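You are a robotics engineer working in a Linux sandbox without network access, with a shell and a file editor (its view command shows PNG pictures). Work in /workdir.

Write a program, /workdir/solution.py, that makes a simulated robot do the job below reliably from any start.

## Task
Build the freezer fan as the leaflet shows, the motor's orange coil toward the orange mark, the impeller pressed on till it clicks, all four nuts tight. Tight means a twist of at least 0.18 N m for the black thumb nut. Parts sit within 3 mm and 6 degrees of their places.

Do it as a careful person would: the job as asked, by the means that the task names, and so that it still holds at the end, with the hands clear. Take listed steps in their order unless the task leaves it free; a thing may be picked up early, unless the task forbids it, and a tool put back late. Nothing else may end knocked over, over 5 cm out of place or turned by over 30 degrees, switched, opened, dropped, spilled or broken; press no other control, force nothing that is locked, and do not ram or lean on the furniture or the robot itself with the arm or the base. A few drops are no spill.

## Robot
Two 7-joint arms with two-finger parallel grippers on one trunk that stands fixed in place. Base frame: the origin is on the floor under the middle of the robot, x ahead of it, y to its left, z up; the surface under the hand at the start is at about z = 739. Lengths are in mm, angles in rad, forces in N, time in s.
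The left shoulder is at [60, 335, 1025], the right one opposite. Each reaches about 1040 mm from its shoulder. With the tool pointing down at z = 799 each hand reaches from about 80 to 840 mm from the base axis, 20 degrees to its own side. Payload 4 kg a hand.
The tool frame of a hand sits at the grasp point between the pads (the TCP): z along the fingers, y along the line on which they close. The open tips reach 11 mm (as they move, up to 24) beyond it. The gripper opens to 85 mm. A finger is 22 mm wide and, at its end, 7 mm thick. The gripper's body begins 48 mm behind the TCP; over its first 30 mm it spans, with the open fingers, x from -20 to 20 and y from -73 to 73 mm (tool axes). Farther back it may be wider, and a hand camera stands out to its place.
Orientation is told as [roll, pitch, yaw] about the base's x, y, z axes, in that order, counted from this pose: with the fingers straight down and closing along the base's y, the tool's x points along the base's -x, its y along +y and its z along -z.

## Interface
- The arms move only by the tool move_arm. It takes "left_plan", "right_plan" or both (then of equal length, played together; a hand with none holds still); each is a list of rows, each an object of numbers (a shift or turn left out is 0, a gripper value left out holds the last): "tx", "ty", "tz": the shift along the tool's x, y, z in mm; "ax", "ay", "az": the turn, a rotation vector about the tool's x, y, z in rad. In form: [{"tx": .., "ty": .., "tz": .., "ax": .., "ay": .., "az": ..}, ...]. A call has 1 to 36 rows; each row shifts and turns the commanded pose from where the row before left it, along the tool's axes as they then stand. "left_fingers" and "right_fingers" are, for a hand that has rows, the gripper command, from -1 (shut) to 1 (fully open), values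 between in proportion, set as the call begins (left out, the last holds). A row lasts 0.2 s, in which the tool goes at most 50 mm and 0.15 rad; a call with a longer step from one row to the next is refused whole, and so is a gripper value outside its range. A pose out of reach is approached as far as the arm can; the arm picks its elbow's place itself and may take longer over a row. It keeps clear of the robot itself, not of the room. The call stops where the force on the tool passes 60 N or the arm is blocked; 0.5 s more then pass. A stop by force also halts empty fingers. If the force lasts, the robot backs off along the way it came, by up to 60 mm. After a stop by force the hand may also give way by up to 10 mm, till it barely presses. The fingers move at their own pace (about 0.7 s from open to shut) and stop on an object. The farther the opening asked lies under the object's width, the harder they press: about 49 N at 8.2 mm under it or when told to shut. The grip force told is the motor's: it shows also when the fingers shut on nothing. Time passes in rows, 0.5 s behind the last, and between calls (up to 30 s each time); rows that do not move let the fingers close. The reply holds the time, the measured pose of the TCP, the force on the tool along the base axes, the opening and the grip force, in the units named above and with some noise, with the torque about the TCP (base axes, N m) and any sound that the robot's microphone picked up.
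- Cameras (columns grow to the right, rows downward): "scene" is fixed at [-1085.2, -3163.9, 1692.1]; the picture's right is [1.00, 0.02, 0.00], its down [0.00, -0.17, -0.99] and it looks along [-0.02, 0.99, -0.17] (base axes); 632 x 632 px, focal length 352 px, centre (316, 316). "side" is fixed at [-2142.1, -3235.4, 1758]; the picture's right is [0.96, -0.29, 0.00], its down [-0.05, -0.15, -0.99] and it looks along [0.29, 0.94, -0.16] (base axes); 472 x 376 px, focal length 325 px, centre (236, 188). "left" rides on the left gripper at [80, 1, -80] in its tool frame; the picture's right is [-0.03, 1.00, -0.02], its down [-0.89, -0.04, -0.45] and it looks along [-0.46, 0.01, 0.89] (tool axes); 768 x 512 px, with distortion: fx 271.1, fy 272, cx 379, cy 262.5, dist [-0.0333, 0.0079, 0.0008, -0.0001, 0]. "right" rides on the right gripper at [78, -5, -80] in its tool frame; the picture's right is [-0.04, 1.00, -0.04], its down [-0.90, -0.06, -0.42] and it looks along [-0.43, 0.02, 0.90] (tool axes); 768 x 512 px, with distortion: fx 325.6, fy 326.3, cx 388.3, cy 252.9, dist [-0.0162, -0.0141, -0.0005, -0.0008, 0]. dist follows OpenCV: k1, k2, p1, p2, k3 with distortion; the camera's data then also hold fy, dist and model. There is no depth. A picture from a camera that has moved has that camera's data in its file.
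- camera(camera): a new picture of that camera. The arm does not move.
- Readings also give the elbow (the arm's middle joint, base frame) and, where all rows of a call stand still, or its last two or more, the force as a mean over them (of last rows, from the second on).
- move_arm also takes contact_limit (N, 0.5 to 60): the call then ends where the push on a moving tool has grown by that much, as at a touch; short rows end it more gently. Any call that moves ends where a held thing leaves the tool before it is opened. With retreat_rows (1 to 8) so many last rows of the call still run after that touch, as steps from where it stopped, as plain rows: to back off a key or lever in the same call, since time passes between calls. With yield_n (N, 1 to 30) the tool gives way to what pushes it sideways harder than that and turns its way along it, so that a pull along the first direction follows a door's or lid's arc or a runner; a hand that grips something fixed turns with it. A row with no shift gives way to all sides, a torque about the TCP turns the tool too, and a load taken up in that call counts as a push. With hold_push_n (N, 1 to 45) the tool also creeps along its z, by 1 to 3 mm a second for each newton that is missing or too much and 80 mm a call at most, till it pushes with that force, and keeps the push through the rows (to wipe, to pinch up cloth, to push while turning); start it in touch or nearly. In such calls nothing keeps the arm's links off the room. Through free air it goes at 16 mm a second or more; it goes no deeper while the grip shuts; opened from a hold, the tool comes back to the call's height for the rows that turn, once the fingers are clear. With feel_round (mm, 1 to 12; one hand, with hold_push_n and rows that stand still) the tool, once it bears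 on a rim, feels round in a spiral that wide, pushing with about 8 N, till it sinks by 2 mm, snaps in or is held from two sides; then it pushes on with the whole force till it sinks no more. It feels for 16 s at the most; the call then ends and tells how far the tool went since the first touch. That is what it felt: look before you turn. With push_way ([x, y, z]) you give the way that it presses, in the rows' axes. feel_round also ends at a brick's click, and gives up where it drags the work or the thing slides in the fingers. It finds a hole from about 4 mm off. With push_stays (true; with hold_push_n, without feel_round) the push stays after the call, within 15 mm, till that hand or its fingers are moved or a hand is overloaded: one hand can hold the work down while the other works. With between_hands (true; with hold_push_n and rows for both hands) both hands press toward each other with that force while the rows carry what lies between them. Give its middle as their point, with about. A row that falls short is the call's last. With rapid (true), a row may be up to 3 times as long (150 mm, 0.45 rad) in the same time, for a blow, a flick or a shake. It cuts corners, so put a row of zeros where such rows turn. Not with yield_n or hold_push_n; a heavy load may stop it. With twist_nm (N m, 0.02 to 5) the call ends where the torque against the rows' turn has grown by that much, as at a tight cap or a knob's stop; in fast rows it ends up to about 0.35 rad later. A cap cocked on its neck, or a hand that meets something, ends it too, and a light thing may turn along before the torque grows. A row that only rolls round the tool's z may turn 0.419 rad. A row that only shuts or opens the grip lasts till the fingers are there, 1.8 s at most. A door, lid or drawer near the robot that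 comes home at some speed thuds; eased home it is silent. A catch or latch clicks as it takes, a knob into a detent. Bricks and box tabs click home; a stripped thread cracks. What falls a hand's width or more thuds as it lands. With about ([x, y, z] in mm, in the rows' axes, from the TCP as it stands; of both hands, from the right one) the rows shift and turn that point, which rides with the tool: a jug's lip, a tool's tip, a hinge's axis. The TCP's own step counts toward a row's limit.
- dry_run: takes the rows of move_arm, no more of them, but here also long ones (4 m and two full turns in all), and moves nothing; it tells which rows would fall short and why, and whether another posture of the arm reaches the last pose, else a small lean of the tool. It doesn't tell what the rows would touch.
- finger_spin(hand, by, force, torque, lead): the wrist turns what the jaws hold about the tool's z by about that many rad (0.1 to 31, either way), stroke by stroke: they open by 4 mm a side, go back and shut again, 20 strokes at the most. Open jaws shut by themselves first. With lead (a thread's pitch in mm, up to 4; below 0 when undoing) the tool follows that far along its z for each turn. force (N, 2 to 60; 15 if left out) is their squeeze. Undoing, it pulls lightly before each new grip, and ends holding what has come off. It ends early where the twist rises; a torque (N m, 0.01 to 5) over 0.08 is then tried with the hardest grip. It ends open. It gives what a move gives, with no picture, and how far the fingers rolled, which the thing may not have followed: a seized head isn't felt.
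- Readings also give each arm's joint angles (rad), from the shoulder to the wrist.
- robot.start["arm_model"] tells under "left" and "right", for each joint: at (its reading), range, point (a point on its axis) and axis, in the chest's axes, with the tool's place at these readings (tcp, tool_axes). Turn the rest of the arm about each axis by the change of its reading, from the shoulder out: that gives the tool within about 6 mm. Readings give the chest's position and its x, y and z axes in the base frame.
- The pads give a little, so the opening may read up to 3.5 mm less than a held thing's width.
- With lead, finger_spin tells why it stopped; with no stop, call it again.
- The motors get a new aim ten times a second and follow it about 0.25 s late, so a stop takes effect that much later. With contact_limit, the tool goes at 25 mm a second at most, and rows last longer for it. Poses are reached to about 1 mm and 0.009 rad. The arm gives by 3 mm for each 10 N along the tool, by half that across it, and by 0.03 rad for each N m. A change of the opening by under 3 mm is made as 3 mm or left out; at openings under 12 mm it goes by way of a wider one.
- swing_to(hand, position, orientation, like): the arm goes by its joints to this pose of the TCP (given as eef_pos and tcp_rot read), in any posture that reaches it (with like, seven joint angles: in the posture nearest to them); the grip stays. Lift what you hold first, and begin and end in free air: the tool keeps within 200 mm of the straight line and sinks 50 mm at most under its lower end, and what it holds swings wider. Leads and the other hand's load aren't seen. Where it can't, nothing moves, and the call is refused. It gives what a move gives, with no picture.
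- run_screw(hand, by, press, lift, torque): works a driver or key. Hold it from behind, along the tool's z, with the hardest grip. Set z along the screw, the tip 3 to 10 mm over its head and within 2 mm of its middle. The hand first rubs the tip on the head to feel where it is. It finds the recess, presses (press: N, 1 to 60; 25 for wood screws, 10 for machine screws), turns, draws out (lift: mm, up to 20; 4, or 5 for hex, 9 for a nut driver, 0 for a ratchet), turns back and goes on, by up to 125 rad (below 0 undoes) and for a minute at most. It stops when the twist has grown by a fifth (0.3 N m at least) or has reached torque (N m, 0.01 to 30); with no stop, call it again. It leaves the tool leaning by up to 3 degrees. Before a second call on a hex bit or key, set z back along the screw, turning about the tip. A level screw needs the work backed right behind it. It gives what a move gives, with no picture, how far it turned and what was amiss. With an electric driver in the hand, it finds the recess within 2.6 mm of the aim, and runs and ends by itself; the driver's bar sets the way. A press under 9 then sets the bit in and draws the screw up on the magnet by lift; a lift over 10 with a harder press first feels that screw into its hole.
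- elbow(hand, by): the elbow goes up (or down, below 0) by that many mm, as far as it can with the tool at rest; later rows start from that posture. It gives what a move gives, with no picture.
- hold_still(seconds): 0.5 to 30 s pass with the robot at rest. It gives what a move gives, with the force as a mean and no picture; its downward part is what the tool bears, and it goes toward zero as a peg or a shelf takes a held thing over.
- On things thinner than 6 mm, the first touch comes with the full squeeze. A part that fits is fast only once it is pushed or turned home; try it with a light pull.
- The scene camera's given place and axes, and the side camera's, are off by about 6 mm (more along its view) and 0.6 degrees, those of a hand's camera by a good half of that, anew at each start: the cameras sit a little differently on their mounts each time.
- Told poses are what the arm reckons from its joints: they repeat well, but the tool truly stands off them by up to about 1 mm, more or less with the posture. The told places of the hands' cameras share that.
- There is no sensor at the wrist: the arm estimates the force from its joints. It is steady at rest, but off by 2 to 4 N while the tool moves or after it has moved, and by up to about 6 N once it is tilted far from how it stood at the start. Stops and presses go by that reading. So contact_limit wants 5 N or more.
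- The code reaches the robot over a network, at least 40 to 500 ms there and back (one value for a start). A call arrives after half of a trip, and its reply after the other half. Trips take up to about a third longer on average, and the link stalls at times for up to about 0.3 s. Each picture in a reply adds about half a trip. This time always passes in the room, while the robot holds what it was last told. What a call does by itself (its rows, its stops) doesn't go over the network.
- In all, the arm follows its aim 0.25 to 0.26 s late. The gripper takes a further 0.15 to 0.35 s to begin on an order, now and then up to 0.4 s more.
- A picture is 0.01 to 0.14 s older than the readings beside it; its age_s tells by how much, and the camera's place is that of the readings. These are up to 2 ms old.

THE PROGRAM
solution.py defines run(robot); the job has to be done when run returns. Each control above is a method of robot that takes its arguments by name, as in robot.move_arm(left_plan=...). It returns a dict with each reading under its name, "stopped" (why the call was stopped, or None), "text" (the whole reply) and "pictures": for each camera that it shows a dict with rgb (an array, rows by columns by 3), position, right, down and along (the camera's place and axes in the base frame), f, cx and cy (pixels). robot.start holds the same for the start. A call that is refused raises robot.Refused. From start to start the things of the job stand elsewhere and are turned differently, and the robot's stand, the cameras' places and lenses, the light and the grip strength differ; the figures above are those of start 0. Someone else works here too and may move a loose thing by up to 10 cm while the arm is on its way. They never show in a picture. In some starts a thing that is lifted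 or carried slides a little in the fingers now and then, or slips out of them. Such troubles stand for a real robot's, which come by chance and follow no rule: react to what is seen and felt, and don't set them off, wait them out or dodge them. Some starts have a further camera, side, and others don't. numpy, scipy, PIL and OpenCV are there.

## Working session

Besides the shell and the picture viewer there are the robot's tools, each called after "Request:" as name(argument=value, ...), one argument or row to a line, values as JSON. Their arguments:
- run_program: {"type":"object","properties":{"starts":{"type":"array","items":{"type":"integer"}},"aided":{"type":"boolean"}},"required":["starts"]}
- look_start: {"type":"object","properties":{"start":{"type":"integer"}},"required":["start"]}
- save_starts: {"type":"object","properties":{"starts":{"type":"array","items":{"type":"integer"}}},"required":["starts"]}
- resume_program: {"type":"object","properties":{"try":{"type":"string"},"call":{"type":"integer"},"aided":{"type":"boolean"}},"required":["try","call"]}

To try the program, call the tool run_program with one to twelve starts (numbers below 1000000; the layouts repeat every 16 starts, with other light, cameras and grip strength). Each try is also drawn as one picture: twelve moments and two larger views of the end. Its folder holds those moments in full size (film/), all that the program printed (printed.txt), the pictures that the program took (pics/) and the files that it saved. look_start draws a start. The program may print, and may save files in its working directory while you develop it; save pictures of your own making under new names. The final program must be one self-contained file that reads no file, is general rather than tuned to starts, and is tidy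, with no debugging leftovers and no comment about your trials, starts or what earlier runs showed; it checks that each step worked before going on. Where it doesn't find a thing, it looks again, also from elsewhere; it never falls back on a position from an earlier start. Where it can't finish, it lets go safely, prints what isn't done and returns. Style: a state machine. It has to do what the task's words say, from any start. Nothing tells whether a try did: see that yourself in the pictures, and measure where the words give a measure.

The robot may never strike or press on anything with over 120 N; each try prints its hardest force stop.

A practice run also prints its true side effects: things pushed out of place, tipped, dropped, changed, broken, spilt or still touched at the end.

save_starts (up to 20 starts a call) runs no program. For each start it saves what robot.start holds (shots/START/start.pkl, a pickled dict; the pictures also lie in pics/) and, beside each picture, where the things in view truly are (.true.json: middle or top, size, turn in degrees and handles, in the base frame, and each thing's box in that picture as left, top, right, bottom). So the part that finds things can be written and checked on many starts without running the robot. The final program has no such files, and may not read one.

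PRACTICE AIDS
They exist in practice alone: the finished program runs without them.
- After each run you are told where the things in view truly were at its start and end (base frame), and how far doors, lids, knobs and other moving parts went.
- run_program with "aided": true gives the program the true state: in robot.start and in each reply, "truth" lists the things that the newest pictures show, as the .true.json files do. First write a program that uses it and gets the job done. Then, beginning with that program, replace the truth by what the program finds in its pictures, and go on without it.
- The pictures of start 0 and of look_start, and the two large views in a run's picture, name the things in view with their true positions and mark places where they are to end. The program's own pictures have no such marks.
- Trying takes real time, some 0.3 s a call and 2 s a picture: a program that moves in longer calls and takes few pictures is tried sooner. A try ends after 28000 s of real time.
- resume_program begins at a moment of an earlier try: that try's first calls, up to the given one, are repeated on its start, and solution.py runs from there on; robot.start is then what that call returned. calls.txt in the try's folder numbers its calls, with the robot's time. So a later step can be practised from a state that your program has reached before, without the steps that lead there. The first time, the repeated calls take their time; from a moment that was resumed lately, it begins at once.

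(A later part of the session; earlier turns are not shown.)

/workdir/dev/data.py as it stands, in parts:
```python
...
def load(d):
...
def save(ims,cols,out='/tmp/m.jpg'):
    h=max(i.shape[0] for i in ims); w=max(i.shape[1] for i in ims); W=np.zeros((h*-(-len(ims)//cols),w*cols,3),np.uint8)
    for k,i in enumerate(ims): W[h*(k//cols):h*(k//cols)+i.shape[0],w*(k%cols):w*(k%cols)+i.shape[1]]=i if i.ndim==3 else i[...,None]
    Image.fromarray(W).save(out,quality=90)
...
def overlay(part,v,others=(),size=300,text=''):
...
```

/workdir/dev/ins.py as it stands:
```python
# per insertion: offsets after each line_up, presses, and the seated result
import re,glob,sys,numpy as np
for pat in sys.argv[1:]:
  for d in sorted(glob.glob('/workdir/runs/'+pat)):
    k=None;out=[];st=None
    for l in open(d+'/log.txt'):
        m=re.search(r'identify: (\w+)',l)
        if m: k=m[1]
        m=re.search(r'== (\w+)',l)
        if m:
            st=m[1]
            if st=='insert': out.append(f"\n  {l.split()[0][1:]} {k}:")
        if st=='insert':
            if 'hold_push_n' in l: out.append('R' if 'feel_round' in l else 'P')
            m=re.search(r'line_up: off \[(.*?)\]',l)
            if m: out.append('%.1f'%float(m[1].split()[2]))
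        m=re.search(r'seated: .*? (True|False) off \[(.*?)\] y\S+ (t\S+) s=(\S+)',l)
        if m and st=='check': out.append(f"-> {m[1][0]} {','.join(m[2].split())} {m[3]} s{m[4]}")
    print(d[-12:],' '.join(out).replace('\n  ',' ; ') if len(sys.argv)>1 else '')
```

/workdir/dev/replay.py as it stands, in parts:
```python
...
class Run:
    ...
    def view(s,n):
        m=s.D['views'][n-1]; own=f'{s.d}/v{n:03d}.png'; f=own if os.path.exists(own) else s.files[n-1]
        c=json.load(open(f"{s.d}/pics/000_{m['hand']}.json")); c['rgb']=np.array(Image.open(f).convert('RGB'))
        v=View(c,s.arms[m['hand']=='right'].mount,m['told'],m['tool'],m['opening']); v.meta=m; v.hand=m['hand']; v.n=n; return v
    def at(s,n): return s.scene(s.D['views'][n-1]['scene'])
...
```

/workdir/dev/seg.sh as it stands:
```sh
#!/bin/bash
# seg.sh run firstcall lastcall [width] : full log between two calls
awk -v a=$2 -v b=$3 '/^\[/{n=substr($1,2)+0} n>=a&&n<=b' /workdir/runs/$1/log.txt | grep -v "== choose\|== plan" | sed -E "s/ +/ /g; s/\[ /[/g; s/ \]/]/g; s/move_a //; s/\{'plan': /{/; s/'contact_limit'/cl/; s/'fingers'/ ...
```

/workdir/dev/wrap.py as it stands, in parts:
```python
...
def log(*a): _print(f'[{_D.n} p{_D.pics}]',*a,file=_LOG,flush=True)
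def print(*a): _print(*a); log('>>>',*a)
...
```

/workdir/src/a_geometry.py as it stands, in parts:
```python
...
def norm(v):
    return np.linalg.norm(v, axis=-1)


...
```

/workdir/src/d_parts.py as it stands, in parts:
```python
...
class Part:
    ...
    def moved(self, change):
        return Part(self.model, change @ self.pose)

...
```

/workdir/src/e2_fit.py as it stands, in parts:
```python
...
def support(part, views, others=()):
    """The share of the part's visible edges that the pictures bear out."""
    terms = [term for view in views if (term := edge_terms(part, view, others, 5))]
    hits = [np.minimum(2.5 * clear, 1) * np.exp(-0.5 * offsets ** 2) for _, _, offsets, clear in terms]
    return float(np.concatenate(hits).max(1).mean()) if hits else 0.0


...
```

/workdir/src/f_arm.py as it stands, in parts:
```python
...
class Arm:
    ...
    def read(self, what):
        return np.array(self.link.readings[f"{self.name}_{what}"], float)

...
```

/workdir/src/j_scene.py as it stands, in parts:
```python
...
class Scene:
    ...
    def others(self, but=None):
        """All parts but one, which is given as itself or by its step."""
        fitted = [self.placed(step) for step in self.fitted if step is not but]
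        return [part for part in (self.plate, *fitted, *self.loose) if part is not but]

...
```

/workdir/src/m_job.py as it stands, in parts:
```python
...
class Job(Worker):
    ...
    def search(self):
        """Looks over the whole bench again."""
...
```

```bash
cd /workdir && python dev/ins.py '017_*' | tr ';' '\n' | grep -E "nut|017" | sed -E 's/ -> [TF].*//; s/ nut//' | tr '\n' ';' | sed 's/;017/\n017/g'; cat > /tmp/a.py <<'E'
exec(open('/workdir/dev/replay.py').read())
R=Run('017_start165'); ims=[]
for n in (176,177,178,180,181,182):
    v=R.view(n); L=R.at(n).load; p=L.moved(v.tool)
    ims.append(overlay(p,v,(),420,f'{n} before'))
save(ims,3)
E
python /tmp/a.py; sed -n 1,90p src/c_view.py
```

```text
017_start160  ; 393: -1.1; 417: -0.8; 442: -0.6; 504: -1.1
017_start164  
017_start165  ; 380: -0.3; 404: 8.0 19.0 8.8 18.6 -0.3; 438: -0.3; 464: 8.2 17.8 7.5 17.9 5.6; 585: 9.5 17.5 -0.2
017_start167  ; 373: -0.1; 397: -0.2; 421: -0.0; 445: -0.1
017_start168  ; 407: -0.9; 431: -0.3; 456: 0.0
017_start169  ; 385: 9.3 18.3 9.7 18.2 10.0 18.9 0.4; 424: 8.8 18.7 9.1 18.5 8.6 18.8 0.4; 491: 3.9; 517: 0.5
017_start170  ; 427: 0.5; 451: -0.1; 475: 0.7; 499: 5.5
017_start171  ; 411: 0.2; 435: 0.1; 461: 8.7 18.8 8.8 18.4 8.9 19.3 0.5; 500: 8.7 18.4 0.5
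017_start172  ; 373: -0.9; 397: -1.3; 421: -0.4; 445: -0.7
017_start174  ; 432: 0.2; 456: -0.2; 480: 0.1; 504: -0.1;# ---------------------------------------------------------------------------------------- pictures


@dataclass(eq=False)
class Mount:
    """How a hand camera truly stands against its told pose; all its pictures share this."""
    error: np.ndarray = field(default_factory=pose_of)


class View:
    """One picture of a hand camera, with the poses of the camera and of the hand that took it."""

    def __init__(self, picture, mount, told, tool, opening):
        self.rgb = np.ascontiguousarray(picture["rgb"], np.uint8)
        self.focal = np.array([picture["f"], picture.get("fy", picture["f"])], float)
        self.centre = np.array([picture["cx"], picture["cy"]], float)
        self.dist = np.array(picture.get("dist", np.zeros(5)), float)
        self.mount, self.told, self.tool, self.opening = mount, told, tool, opening

    @property
    def pose(self):
        return self.told @ self.mount.error

    @property
    def eye(self):
        return self.pose[:3, 3]

    def project(self, points):
        local = (points - self.eye) @ self.pose[:3, :3]
        depth = np.maximum(local[..., 2], 1.0)
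        x, y = local[..., 0] / depth, local[..., 1] / depth
        k1, k2, p1, p2, k3 = self.dist
        r2 = x * x + y * y
        gain = 1 + r2 * (k1 + r2 * (k2 + r2 * k3))
        flat = np.stack([x * gain + 2 * p1 * x * y + p2 * (r2 + 2 * x * x),
                         y * gain + 2 * p2 * x * y + p1 * (r2 + 2 * y * y)], -1)
        faithful = (depth > 10) & (r2 < 3.0) & (1 + r2 * (3 * k1 + 5 * k2 * r2) > 0.7)
        return np.where(faithful[..., None], flat * self.focal + self.centre, -99.0)

    def gains(self, points):
        """The pixels by which each point's image moves for a mm along x, y and z."""
        return 10 * (self.project(points[:, None] + 0.1 * np.eye(3)) - self.project(points)[:, None]).transpose(0, 2, 1)

    def rays(self, pixels):
        """Directions through the pixels, in the camera's own axes."""
        matrix = np.array([[self.focal[0], 0, self.centre[0]], [0, self.focal[1], self.centre[1]], [0, 0, 1]])
        flat = cv2.undistortPointsIter(np.asarray(pixels, float).reshape(-1, 1, 2), matrix, self.dist,
                                       None, None, (cv2.TERM_CRITERIA_COUNT, 20, 0))[:, 0]
        return np.c_[flat, np.ones(len(flat))]

    def framed(self, pixels):
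        return ((pixels > 4) & (pixels < np.array(self.rgb.shape[1::-1]) - 5)).all(-1)

    @cached_property
    def unhidden(self):
        """A mask of the pixels that the hand itself does not cover."""
        height, width = self.rgb.shape[:2]
        pixels = np.dstack(np.meshgrid(np.arange(1.5, width, 4), np.arange(1.5, height, 4)))
        camera = inverse(self.tool) @ self.pose
        ends = apply(camera, 300 * self.rays(pixels))
        hidden = sum(solid.crossed(camera[:3, 3], ends) for solid in finger_solids(self.opening, 1.2))
        return cv2.resize(np.uint8(hidden < 0.01).reshape(pixels.shape[:2]), (width, height))

    def shows(self, points):
        """Which points lie in the picture and not behind the hand."""
        pixels = self.project(points)
        framed = self.framed(pixels)
        columns, rows = np.moveaxis(np.where(framed[..., None], pixels + 0.5, 0).astype(int), -1, 0)
        return framed & (self.unhidden[rows, columns] > 0)

    @property
    @lru_cache(maxsize=6)
    def slopes(self):
        smooth = blur(self.rgb, 0.8)
        return [cv2.Sobel(smooth, -1, *order, scale=1 / 8) for order in ((1, 0), (0, 1))]

    @cached_property
    def faint(self):
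        """The slope under which an edge is hardly told from the grain."""
        across, down = self.slopes
        return 1.0 + 2.0 * float(np.sqrt(np.percentile((across ** 2 + down ** 2).sum(2)[::4, ::4], 40)))

    @cached_property
    def grain(self):
        """For each pixel the doubled angle of its edge, as cosine and sine times its clearness (up to 1000)."""
        across, down = self.slopes
        xx, yy, xy = (across ** 2).sum(2), (down ** 2).sum(2), (across * down).sum(2)
        total = xx + yy + 0.3 * blur(xx + yy, 2.0) + (1.5 * self.faint) ** 2
        return np.int16(1000 * np.dstack([(xx - yy) / total, 2 * xy / total]))
```

View /tmp/m.jpg

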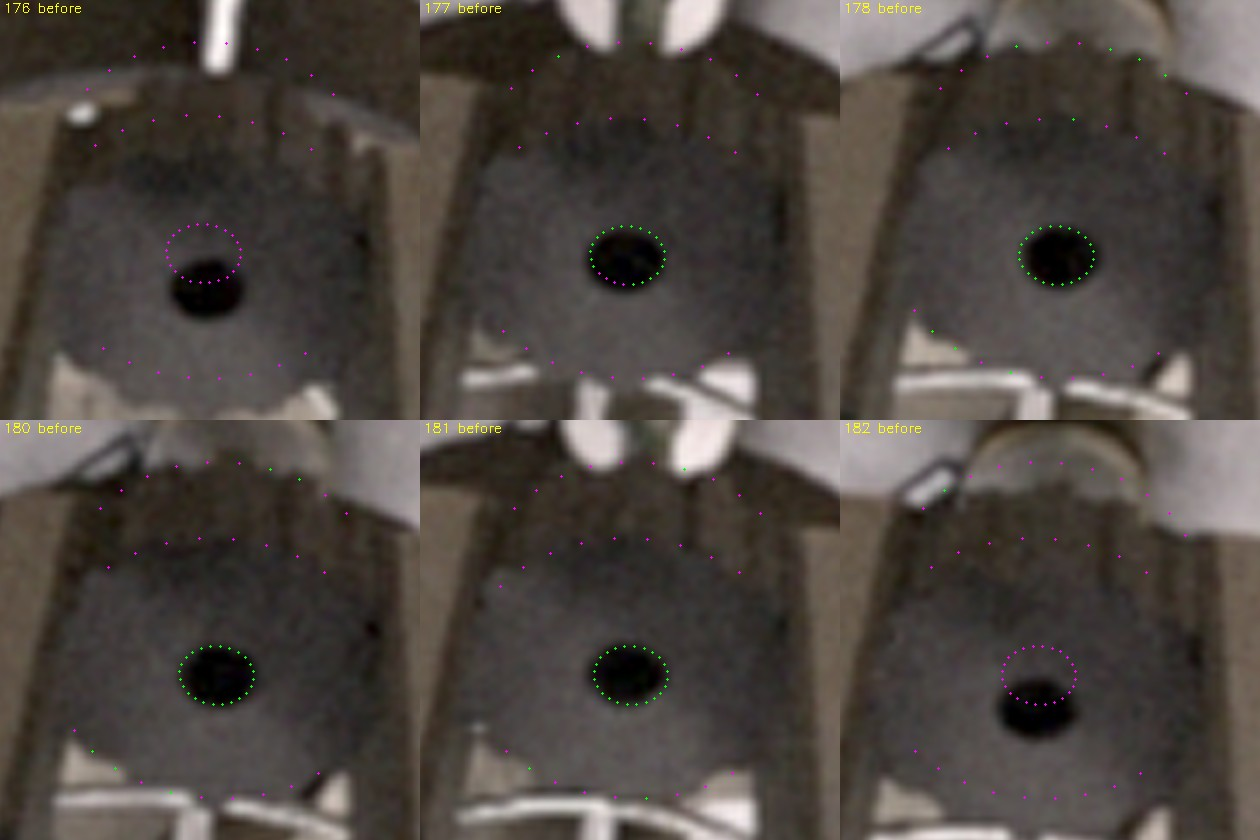

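```bash
cd /workdir && cat > dev/slips.py <<'E'
import re,sys,glob,numpy as np
np.set_printoptions(precision=1,suppress=True)
for d in [d for p in sys.argv[1:] for d in sorted(glob.glob('/workdir/runs/'+p))]:
    for l in open(d+'/log.txt'):
        if m:=re.search(r'\]  identify: ([a-z ]+) \[.*TRUTH d=\[([^\]]*)\]',l): kind=m[1]; d0=np.array(m[2].split(),float); k=0; e0=np.zeros(3)
        if m:=re.search(r'plan_carry.*load \[([^\]]*)\] lean \[([^\]]*)\]',l): ld=np.array(m[1].split(),float); ln=np.array(m[2].split(),float).round()
        if m:=re.search(r'(\[.*?\])  in_hand: shift \[([^\]]*)\] turn \[([^\]]*)\] s=(\S+) TRUTH d=\[([^\]]*)\] \S+ (\S+)',l):
            s,t,e=(np.array(m[i].split(),float) for i in (2,3,5)); e-=d0; k+=1
            if np.linalg.norm(s)>1.2 or np.linalg.norm(t)>2 or np.linalg.norm(e-e0)>2.2: print(d[14:17],d[23:],m[1],kind,k,'ld',ld,ln,'shift',s,'turn',t,m[4],'err',e,m[6])
            e0=e
E
python dev/slips.py '017*' '015*16[123]' | sed -E 's/ +/ /g; s/\[ /[/g'; dev/seg.sh 017_start169 491 499 200 | grep -v "f: 1.0\|track"; dev/seg.sh 017_start170 499 507 200 | grep -v "f: 1.0\|track"
```

```text
017 160 [191 p75] impeller 1 ld [0. 0. 30.] [0. 0.] shift [-1. -0.1 -0.4] turn [-0.1 -0.6 0.2] 0.71 err [2.1 -0.8 0. ] t0
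017 160 [341 p128] shroud 1 ld [0. 55.9 32.1] [0. 0.] shift [-0.4 0.1 1.3] turn [0. -0.2 3.9] 0.72 err [0. -0.8 0.3] t1
017 165 [462 p176] nut 1 ld [4. 0. 19.8] [0. 0.] shift [-2.1 0.5 -0.8] turn [0. 0.4 0.1] 0.48 err [-1.3 -0.7 -2.7] t0
017 165 [477 p182] nut 7 ld [4. 0. 19.8] [0. 0.] shift [-1.9 0.1 -0.8] turn [0. 0.3 0. ] 0.39 err [-3.5 -2.5 -4.8] t0
017 167 [177 p72] impeller 1 ld [0. 0. 31.2] [0. 0.] shift [-1.2 0.2 -0.3] turn [0.1 -0.5 0.1] 0.56 err [0.7 -0.5 -0.1] t0
017 169 [287 p110] spacer 4 ld [-4.7 0. 33.9] [15. 15.] shift [-6. -0.4 1.2] turn [0.3 -9.9 1.4] 0.73 err [-2.8 4.2 -2.6] t1
017 169 [313 p120] spacer 4 ld [-4.7 0. 33.9] [15. 15.] shift [-8. -0.4 1.6] turn [0.1 -12.9 0.5] 0.71 err [-4.6 5.8 -3.5] t0
017 169 [489 p188] nut 1 ld [0. 0. 19.8] [30. 60.] shift [0.2 0.3 0.1] turn [0. 0.3 0.1] 0.59 err [1.6 -1.9 1.2] t1
017 169 [494 p190] nut 3 ld [0. 0. 19.8] [30. 60.] shift [2.5 -0. -0.6] turn [0.1 21.2 0.4] 0.61 err [3.4 -1.9 3.5] t0
017 170 [139 p57] motor 1 ld [-25.2 0. 16.6] [0. 0.] shift [0.3 0.1 5.3] turn [0.1 3.3 -0.3] 0.70 err [-0.3 0.2 -0.4] t4
017 170 [502 p196] nut 3 ld [-0. 0. 19.8] [15. 15.] shift [1.3 -0.3 -3.9] turn [0. -22.9 0.1] 0.39 err [-1.1 -0.6 5.3] t0
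015 161 [197 p79] drip ring 3 ld [0. 0. 20.9] [1. 0.] shift [-1.2 0.1 1.9] turn [0. -3.4 0. ] 0.67 err [-1.8 1.3 -1.7] t1
015 161 [263 p101] spacer 4 ld [0. 0. 34.9] [0. 0.] shift [-1.1 0.2 1.7] turn [-0. 1.2 -0.1] 0.52 err [-0.9 0.6 -1.6] t0
015 161 [289 p111] spacer 4 ld [0. 0. 34.9] [0. 0.] shift [-1.4 0.5 2.1] turn [-0.1 1.4 -0.1] 0.71 err [-1.2 0.9 -1.8] t0
015 162 [325 p128] spacer 4 ld [0. 0. 34.7] [0. 0.] shift [-1.4 0.1 2.4] turn [0.1 0.5 -0. ] 0.56 err [-1.9 1.9 -2.9] t0
015 162 [603 p235] spacer 11 ld [0. 0. 38.2] [0. 0.] shift [-0.6 0.2 -0.2] turn [-0. 0.2 -0. ] 0.65 err [-1. -1.1 -2.5] t0
015 163 [169 p68] drip ring 3 ld [0. 0. 22.4] [1. 0.] shift [0.8 0.3 -1.2] turn [0. 3.4 -0.1] 0.69 err [0.1 0. 0.4] t1
015 163 [234 p90] spacer 4 ld [0. 0. 34.4] [0. 0.] shift [-1.9 0.1 2.9] turn [0. 2.9 -0.1] 0.61 err [-1.3 1.4 -3.6] t0
015 163 [260 p100] spacer 4 ld [0. 0. 34.4] [0. 0.] shift [-1.6 -0.3 2.5] turn [-0.1 2.4 0.1] 0.68 err [-0.7 -0.1 -2.7] t0
[491 p189] in_hand: shift [0.02 -0.5 -0.02] turn [-0. 0.25 -0.01] s=0.58 TRUTH d=[2.3 -0.7 -1.5] y-133.0 t1
[491 p189] line_up: off [0.71 -0.4 20.28]
[491 p189] == insert
[492 p189] 1133.3 r {2} [636.8 -87.1 859.5] [0.003 1.035 2.553] F [-0.6 1.8 -0.5] Mz -0.16 w 24.6 84.2
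[493 p189] 1136.2 r {10 cl: 7.0} [637.1 -87.5 846.2] [0.004 1.038 2.553] F [-0.5 2.2 -2.2] Mz -0.06 w 24.6 84.1 row 10: TOUCH
[494 p190] in_hand: shift [2.47 -0.01 -0.64] turn [0.05 21.18 0.43] s=0.61 TRUTH d=[3.4 -1.5 1.3] y-133.0 t0
[494 p190] line_up: off [1.12 -0.86 3.92]
[495 p190] 1139.4 r {5 f: -0.18} [637.1 -87.5 846.3] [-0.002 1.035 2.55] F [-1.2 1.7 -1.8] Mz -0.01 w 34.7 0.0
[495 p190] == check
[496 p190] 1140.7 r {2} [636.4 -87.4 880.9] [-0.004 1.035 2.55] F [-1.0 0.8 -2.7] Mz -0.03 w 34.7 0.1
[499 p195] in_hand: shift [-0.06 0.26 -0.] turn [0. -0.04 0.] s=0.49 TRUTH d=[-0.6 -0. 1.5] y-177.0 t0
[499 p195] line_up: off [-0.52 0.23 19.96]
[499 p195] == insert
[500 p195] 1239.1 r {2} [627.0 90.4 872.9] [0.002 0.267 -2.332] F [2.4 1.2 -1.7] Mz 0.2 w 23.7 74.9
[501 p195] 1242.1 r {10 cl: 7.0} [627.6 90.2 860.1] [0.004 0.263 -2.339] F [2.1 1.5 -0.8] Mz 0.16 w 23.7 73.9 row 10: TOUCH
[502 p196] in_hand: shift [1.3 -0.28 -3.92] turn [0.01 -22.92 0.08] s=0.39 TRUTH d=[-0.4 0.2 6.1] y-177.0 t0
[502 p196] line_up: off [0.11 -0.01 5.45]
[503 p196] 1245.6 r {5 f: -0.19} [627.6 90.2 860.1] [0.004 0.263 -2.339] F [2.0 1.1 -1.3] Mz 0.15 w 34.3 0.0
[503 p196] == check
[504 p196] 1246.9 r {2} [627.6 90.2 885.9] [0.004 0.263 -2.339] F [2.3 0.5 -2.0] Mz 0.15 w 34.3 0.1
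```

```bash
cd /workdir && cat > dev/nuts.py <<'E'
import re,sys,glob,numpy as np
np.set_printoptions(precision=1,suppress=True)
def arr(s): return np.array(s.replace(',',' ').split(),float)
for d in [d for p in sys.argv[1:] for d in sorted(glob.glob('/workdir/runs/'+p))]:
    kind=''; out=''
    for l in open(d+'/log.txt'):
        if m:=re.search(r'\]  identify: ([a-z ]+) \[',l): kind=m[1]
        if kind!='nut': continue
        if m:=re.search(r'plan_carry: (.).*load \[([^\]]*)\] lean \[([^\]]*)\]',l): out+=f'\n{d[23:]} {l.split("]")[0]}] {m[1]} x{arr(m[2])[0]:.0f} {arr(m[3]).round()}'
        if m:=re.search(r'move_a .*\} \[([^\]]*)\] \[([^\]]*)\]',l): yaw=arr(m[2])[2]+np.pi; touch='contact_limit' in l; R=np.array([[np.cos(yaw),np.sin(yaw),0],[-np.sin(yaw),np.cos(yaw),0],[0,0,1]])
        if m:=re.search(r'track: .*d=\[([^\]]*)\]',l): df=arr(m[1])-(0,0,1.25)
        if m:=re.search(r'in_hand: .*d=\[([^\]]*)\]',l): dn=arr(m[1])
        if (m:=re.search(r'line_up: off \[([^\]]*)\]',l)) and touch: out+=f' | {R@arr(m[1])} e{R@(dn-df)}'
    print(out.strip())
E
python dev/nuts.py '017*' | sed -E 's/ +/ /g; s/\[ /[/g; s/ \]/]/g'; cat > /tmp/a.py <<'E'
exec(open('/workdir/dev/replay.py').read())
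ims=[]
for r,ns in (('169',(189,190,109,110)),('170',(195,196))):
  R=Run('017_start'+r)
  for n in ns:
    v=R.view(n); S=R.at(n); p=S.load.moved(v.tool)
    ims.append(overlay(p,v,S.others(),420,f'{r} {n} before {support(p,[v],S.others()):.2f}'))
save(ims,3)
E
python /tmp/a.py
```

```text
160 [384 p145] r x0 [0. 0.] | [-0.1 -0.1 -1.1] e[0.3 0.2 0.9]
160 [408 p154] r x0 [0. 0.] | [0.5 -0.2 -0.8] e[1.1 0.2 1.1]
160 [433 p163] l x0 [0. 0.] | [0.4 0.1 -0.6] e[1.2 0.1 1.4]
160 [458 p172] r x0 [0. 0.]
160 [495 p190] r x0 [0. 0.] | [0.2 -0.3 -1.1] e[-0.1 0. 0.6]

165 [371 p143] r x0 [0. 0.] | [-0.1 0.1 -0.3] e[0.3 0.4 0.3]
165 [395 p152] r x0 [15. 15.] | [0.1 0.3 8.] e[-0.1 0.6 0.1] | [-0.2 0.4 8.8] e[-0.3 0.5 0.7] | [0.3 -0.2 -0.3] e[0.2 -0. 0.7]
165 [429 p165] r x0 [0. 0.] | [-0.1 -0.3 -0.3] e[0.2 -0.8 0.2]
165 [455 p174] r x4 [0. 0.] | [0.2 -0. 8.2] e[-1.7 -0.3 -0.9] | [-0.5 0. 7.5] e[-1.6 -0.8 -1.8] | [-0.4 -0.3 5.6] e[-3.7 -0.7 -3.7]
165 [558 p219] r x4 [1. 0.]
165 [576 p224] r x-4 [59. 30.] | [-0.1 0.1 9.5] e[1.4 0.2 1.4] | [0.5 0.3 -0.2] e[0.5 0.8 0.8]
167 [364 p141] r x0 [0. 0.] | [-0.1 -0.1 -0.1] e[-0.3 -0.2 0.3]
167 [388 p150] r x0 [0. 0.] | [0.4 0.1 -0.2] e[0.1 0.4 0.2]
167 [412 p159] r x0 [0. 0.] | [0.4 -0.7 -0.] e[0.4 -0.2 0.3]
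167 [436 p168] r x0 [15. 15.] | [-0.3 0.1 -0.1] e[-0.7 0.3 0.2]
168 [398 p151] r x0 [0. 0.] | [0.1 -0. -0.9] e[0.9 -0.6 0.9]
168 [422 p160] r x0 [0. 0.] | [0.4 -0.2 -0.3] e[0.2 -0.2 1.2]
168 [446 p169] r x0 [0. 0.] | [0.9 0.1 0.] e[0.3 -0.9 1.8]
169 [376 p144] r x0 [0. 0.] | [0.4 0.3 9.3] e[-1.3 0.6 0.4] | [0.7 -0.1 9.7] e[-0.9 0.3 0.6] | [1.4 -0.1 10.] e[-1.2 0.7 -0.1] | [-0.9 0.1 0.4] e[-0.3 0.4 0.3]
169 [415 p159] r x0 [0. 0.] | [0. 0.2 8.8] e[-0.3 0.8 0.8] | [0.3 0.2 9.1] e[0.1 0.9 0.2] | [-0. 0.1 8.6] e[-0.2 0.8 -0.3] | [-0.8 0.2 0.4] e[-0.7 -0.5 0.5]
169 [454 p174] r x0 [0. 0.]
169 [482 p186] r x0 [30. 60.] | [1.4 -0.1 3.9] e[2.2 0.5 3.8]
169 [508 p196] r x0 [0. 0.] | [-0.7 -0.1 0.5] e[0.1 0.5 0.1]
170 [418 p165] r x0 [0. 0.] | [-0.2 -0.6 0.5] e[-0.3 -0.7 0.2]
170 [442 p174] r x0 [0. 0.] | [-0.3 0.1 -0.1] e[-0.4 0.3 -0.2]
170 [466 p183] r x0 [0. 0.] | [0.4 -0.6 0.7] e[0.3 -0.9 0.6]
170 [490 p192] r x-0 [15. 15.] | [0.1 -0.1 5.5] e[-0.4 0. 5.3]
171 [402 p153] r x0 [0. 0.] | [0.1 0.3 0.2] e[0.3 0.3 0.1]
171 [426 p162] r x0 [0. 0.] | [-0. 0.2 0.1] e[-0.1 -0. -0.2]
171 [452 p171] r x0 [15. 15.] | [0.5 0.3 8.7] e[-0.5 1. -0.2] | [0.5 0.3 8.8] e[-0.5 1.1 -0.2] | [0.3 -0.1 8.9] e[-0.5 0.7 -0.1] | [0.4 0.1 0.5] e[-0.2 0.3 0.5]
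171 [491 p186] r x0 [15. 15.] | [0.2 -0.1 8.7] e[-0.1 0.8 -0.4] | [-0.1 0.4 0.5] e[-0.4 -0.1 0.4]
172 [363 p141] r x0 [0. 0.] | [-0. -0.1 -0.9] e[0.1 0.1 0.6]
172 [388 p150] r x0 [15. 15.] | [-0.6 0.3 -1.3] e[-0.6 -0.4 0.2]
172 [412 p159] r x0 [15. 15.] | [-0.1 -0. -0.4] e[0. 0.2 1.1]
172 [436 p168] r x0 [0. 0.] | [0.2 -0.1 -0.7] e[0.1 -0.4 0.8]
174 [423 p161] r x0 [0. 0.] | [0.4 0.2 0.2] e[0.2 0.5 1.8]
174 [447 p170] r x0 [0. 0.] | [-0.1 0.2 -0.2] e[-0.1 0. 1.4]
174 [471 p179] r x0 [0. 0.] | [0.9 0.3 0.1] e[0.8 0.7 1.7]
174 [495 p188] r x0 [0. 0.] | [0.2 0.1 -0.1] e[0.6 0.2 1.2]
```

View /tmp/m.jpg

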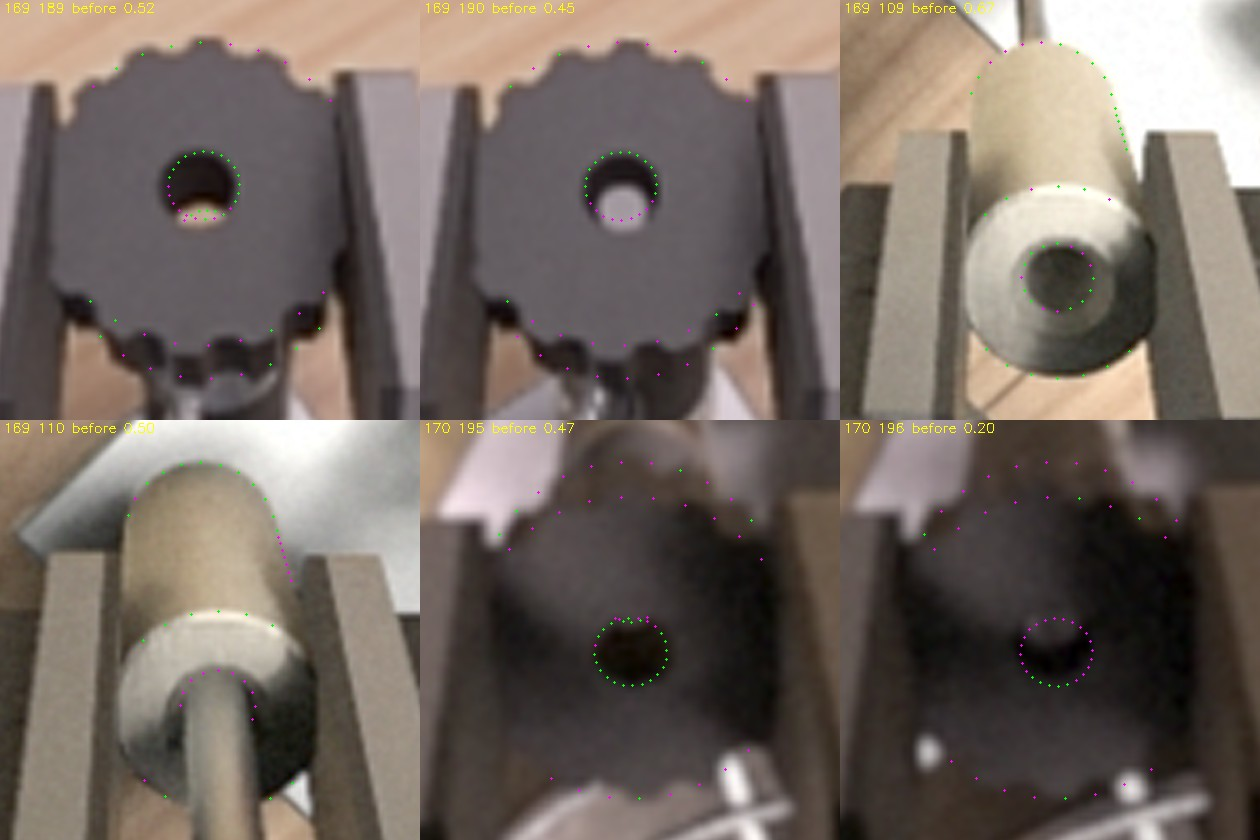

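```bash
cd /workdir && for d in runs/017_*; do echo "${d:14} $(grep -A7 '== click' $d/log.txt | grep move_a | sed -n '2,4p' | sed -E 's/.* ([lr]) move_a .*\} \[[^,]*, [^,]*, ([0-9.]+)\] \[([^,]*), ([^,]*),.*F \[[^,]*, [^,]*, ([^]]*)\].*/\1 z\2 r\3,\4 F\5/' | tr '\n' '|')"; done; grep -n -A12 "^def tip_reach" src/*.py; grep -n -A22 "^def finger_solids" src/*.py
```

```text
160 r z858.8 r-0.002,0.0 F1.0|r z850.5 r-0.002,0.002 F3.5|r z850.3 r0.0,0.003 F20.3|
164 r z864.3 r0.0,-0.002 F1.0|r z856.8 r0.0,0.0 F5.4|r z856.6 r0.0,0.002 F20.5|
165 r z847.0 r0.0,0.002 F-1.0|r z838.6 r0.0,0.002 F4.5|r z837.6 r0.0,0.002 F19.6|
167 r z861.2 r0.002,0.0 F-0.6|r z853.0 r0.002,0.0 F2.1|r z852.8 r0.004,0.002 F20.9|
168 r z848.0 r-0.002,-0.002 F0.1|r z839.6 r0.004,0.007 F3.7|r z839.3 r0.005,0.005 F19.8|
169 r z846.8 r-0.002,-0.002 F-0.4|r z840.3 r0.0,-0.002 F-0.5|r z840.0 r0.0,0.001 F20.8|
170 r z851.3 r0.0,0.0 F-0.6|r z843.1 r0.0,0.002 F4.4|r z842.9 r0.001,0.002 F19.8|
171 r z855.9 r-0.002,-0.002 F0.1|r z845.9 r-0.002,0.0 F3.4|r z844.7 r-0.002,0.005 F18.9|
172 r z851.4 r-0.002,0.0 F0.5|r z843.4 r-0.002,0.002 F4.1|r z842.4 r0.0,0.002 F19.3|
174 r z858.4 r0.001,0.0 F1.5|r z851.5 r0.001,0.0 F2.3|r z851.2 r0.001,0.002 F19.9|
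src/c_view.py:114:def tip_reach(opening):
src/c_view.py-115-    """How far the finger tips stand out beyond the TCP; the fingers swing on links 55 mm long."""
src/c_view.py-116-    return 24.6 - 55 + np.sqrt(55 ** 2 - (opening / 2 - 6.3) ** 2)
src/c_view.py-117-
src/c_view.py-118-
src/c_view.py-119-def finger_solids(opening, margin=0.0):
src/c_view.py-120-    """Pads, their backs, the links above them and the gripper's body, in the tool's frame."""
src/c_view.py-121-    tip, pad, solids = tip_reach(opening), opening / 2, []
src/c_view.py-122-    for half_x, inner, outer, low, high in ((11, pad, pad + 7, -38, 0), (7.5, pad + 7, pad + 10, -38, -3),
src/c_view.py-123-                                            (7.5, pad + 7, pad + 14, -38, -12), (14, pad, pad + 24, -56, -36),
src/c_view.py-124-                                            (19.5, pad, pad + 20, -62, -38), (20, 10.5, min(pad + 42, 73), -80, -56)):
src/c_view.py-125-        solids += [block(half_x + margin, (outer - inner) / 2 + margin, tip + low, tip + high + margin,
src/c_view.py-126-                         (0, side * (inner + outer) / 2)) for side in (1, -1)]
src/c_view.py:119:def finger_solids(opening, margin=0.0):
src/c_view.py-120-    """Pads, their backs, the links above them and the gripper's body, in the tool's frame."""
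src/c_view.py-121-    tip, pad, solids = tip_reach(opening), opening / 2, []
src/c_view.py-122-    for half_x, inner, outer, low, high in ((11, pad, pad + 7, -38, 0), (7.5, pad + 7, pad + 10, -38, -3),
src/c_view.py-123-                                            (7.5, pad + 7, pad + 14, -38, -12), (14, pad, pad + 24, -56, -36),
src/c_view.py-124-                                            (19.5, pad, pad + 20, -62, -38), (20, 10.5, min(pad + 42, 73), -80, -56)):
src/c_view.py-125-        solids += [block(half_x + margin, (outer - inner) / 2 + margin, tip + low, tip + high + margin,
src/c_view.py-126-                         (0, side * (inner + outer) / 2)) for side in (1, -1)]
src/c_view.py-127-    return solids + [block(20, 73, -90, -48), tube(39, -150, -75)]
src/c_view.py-128-
src/c_view.py-129-
```

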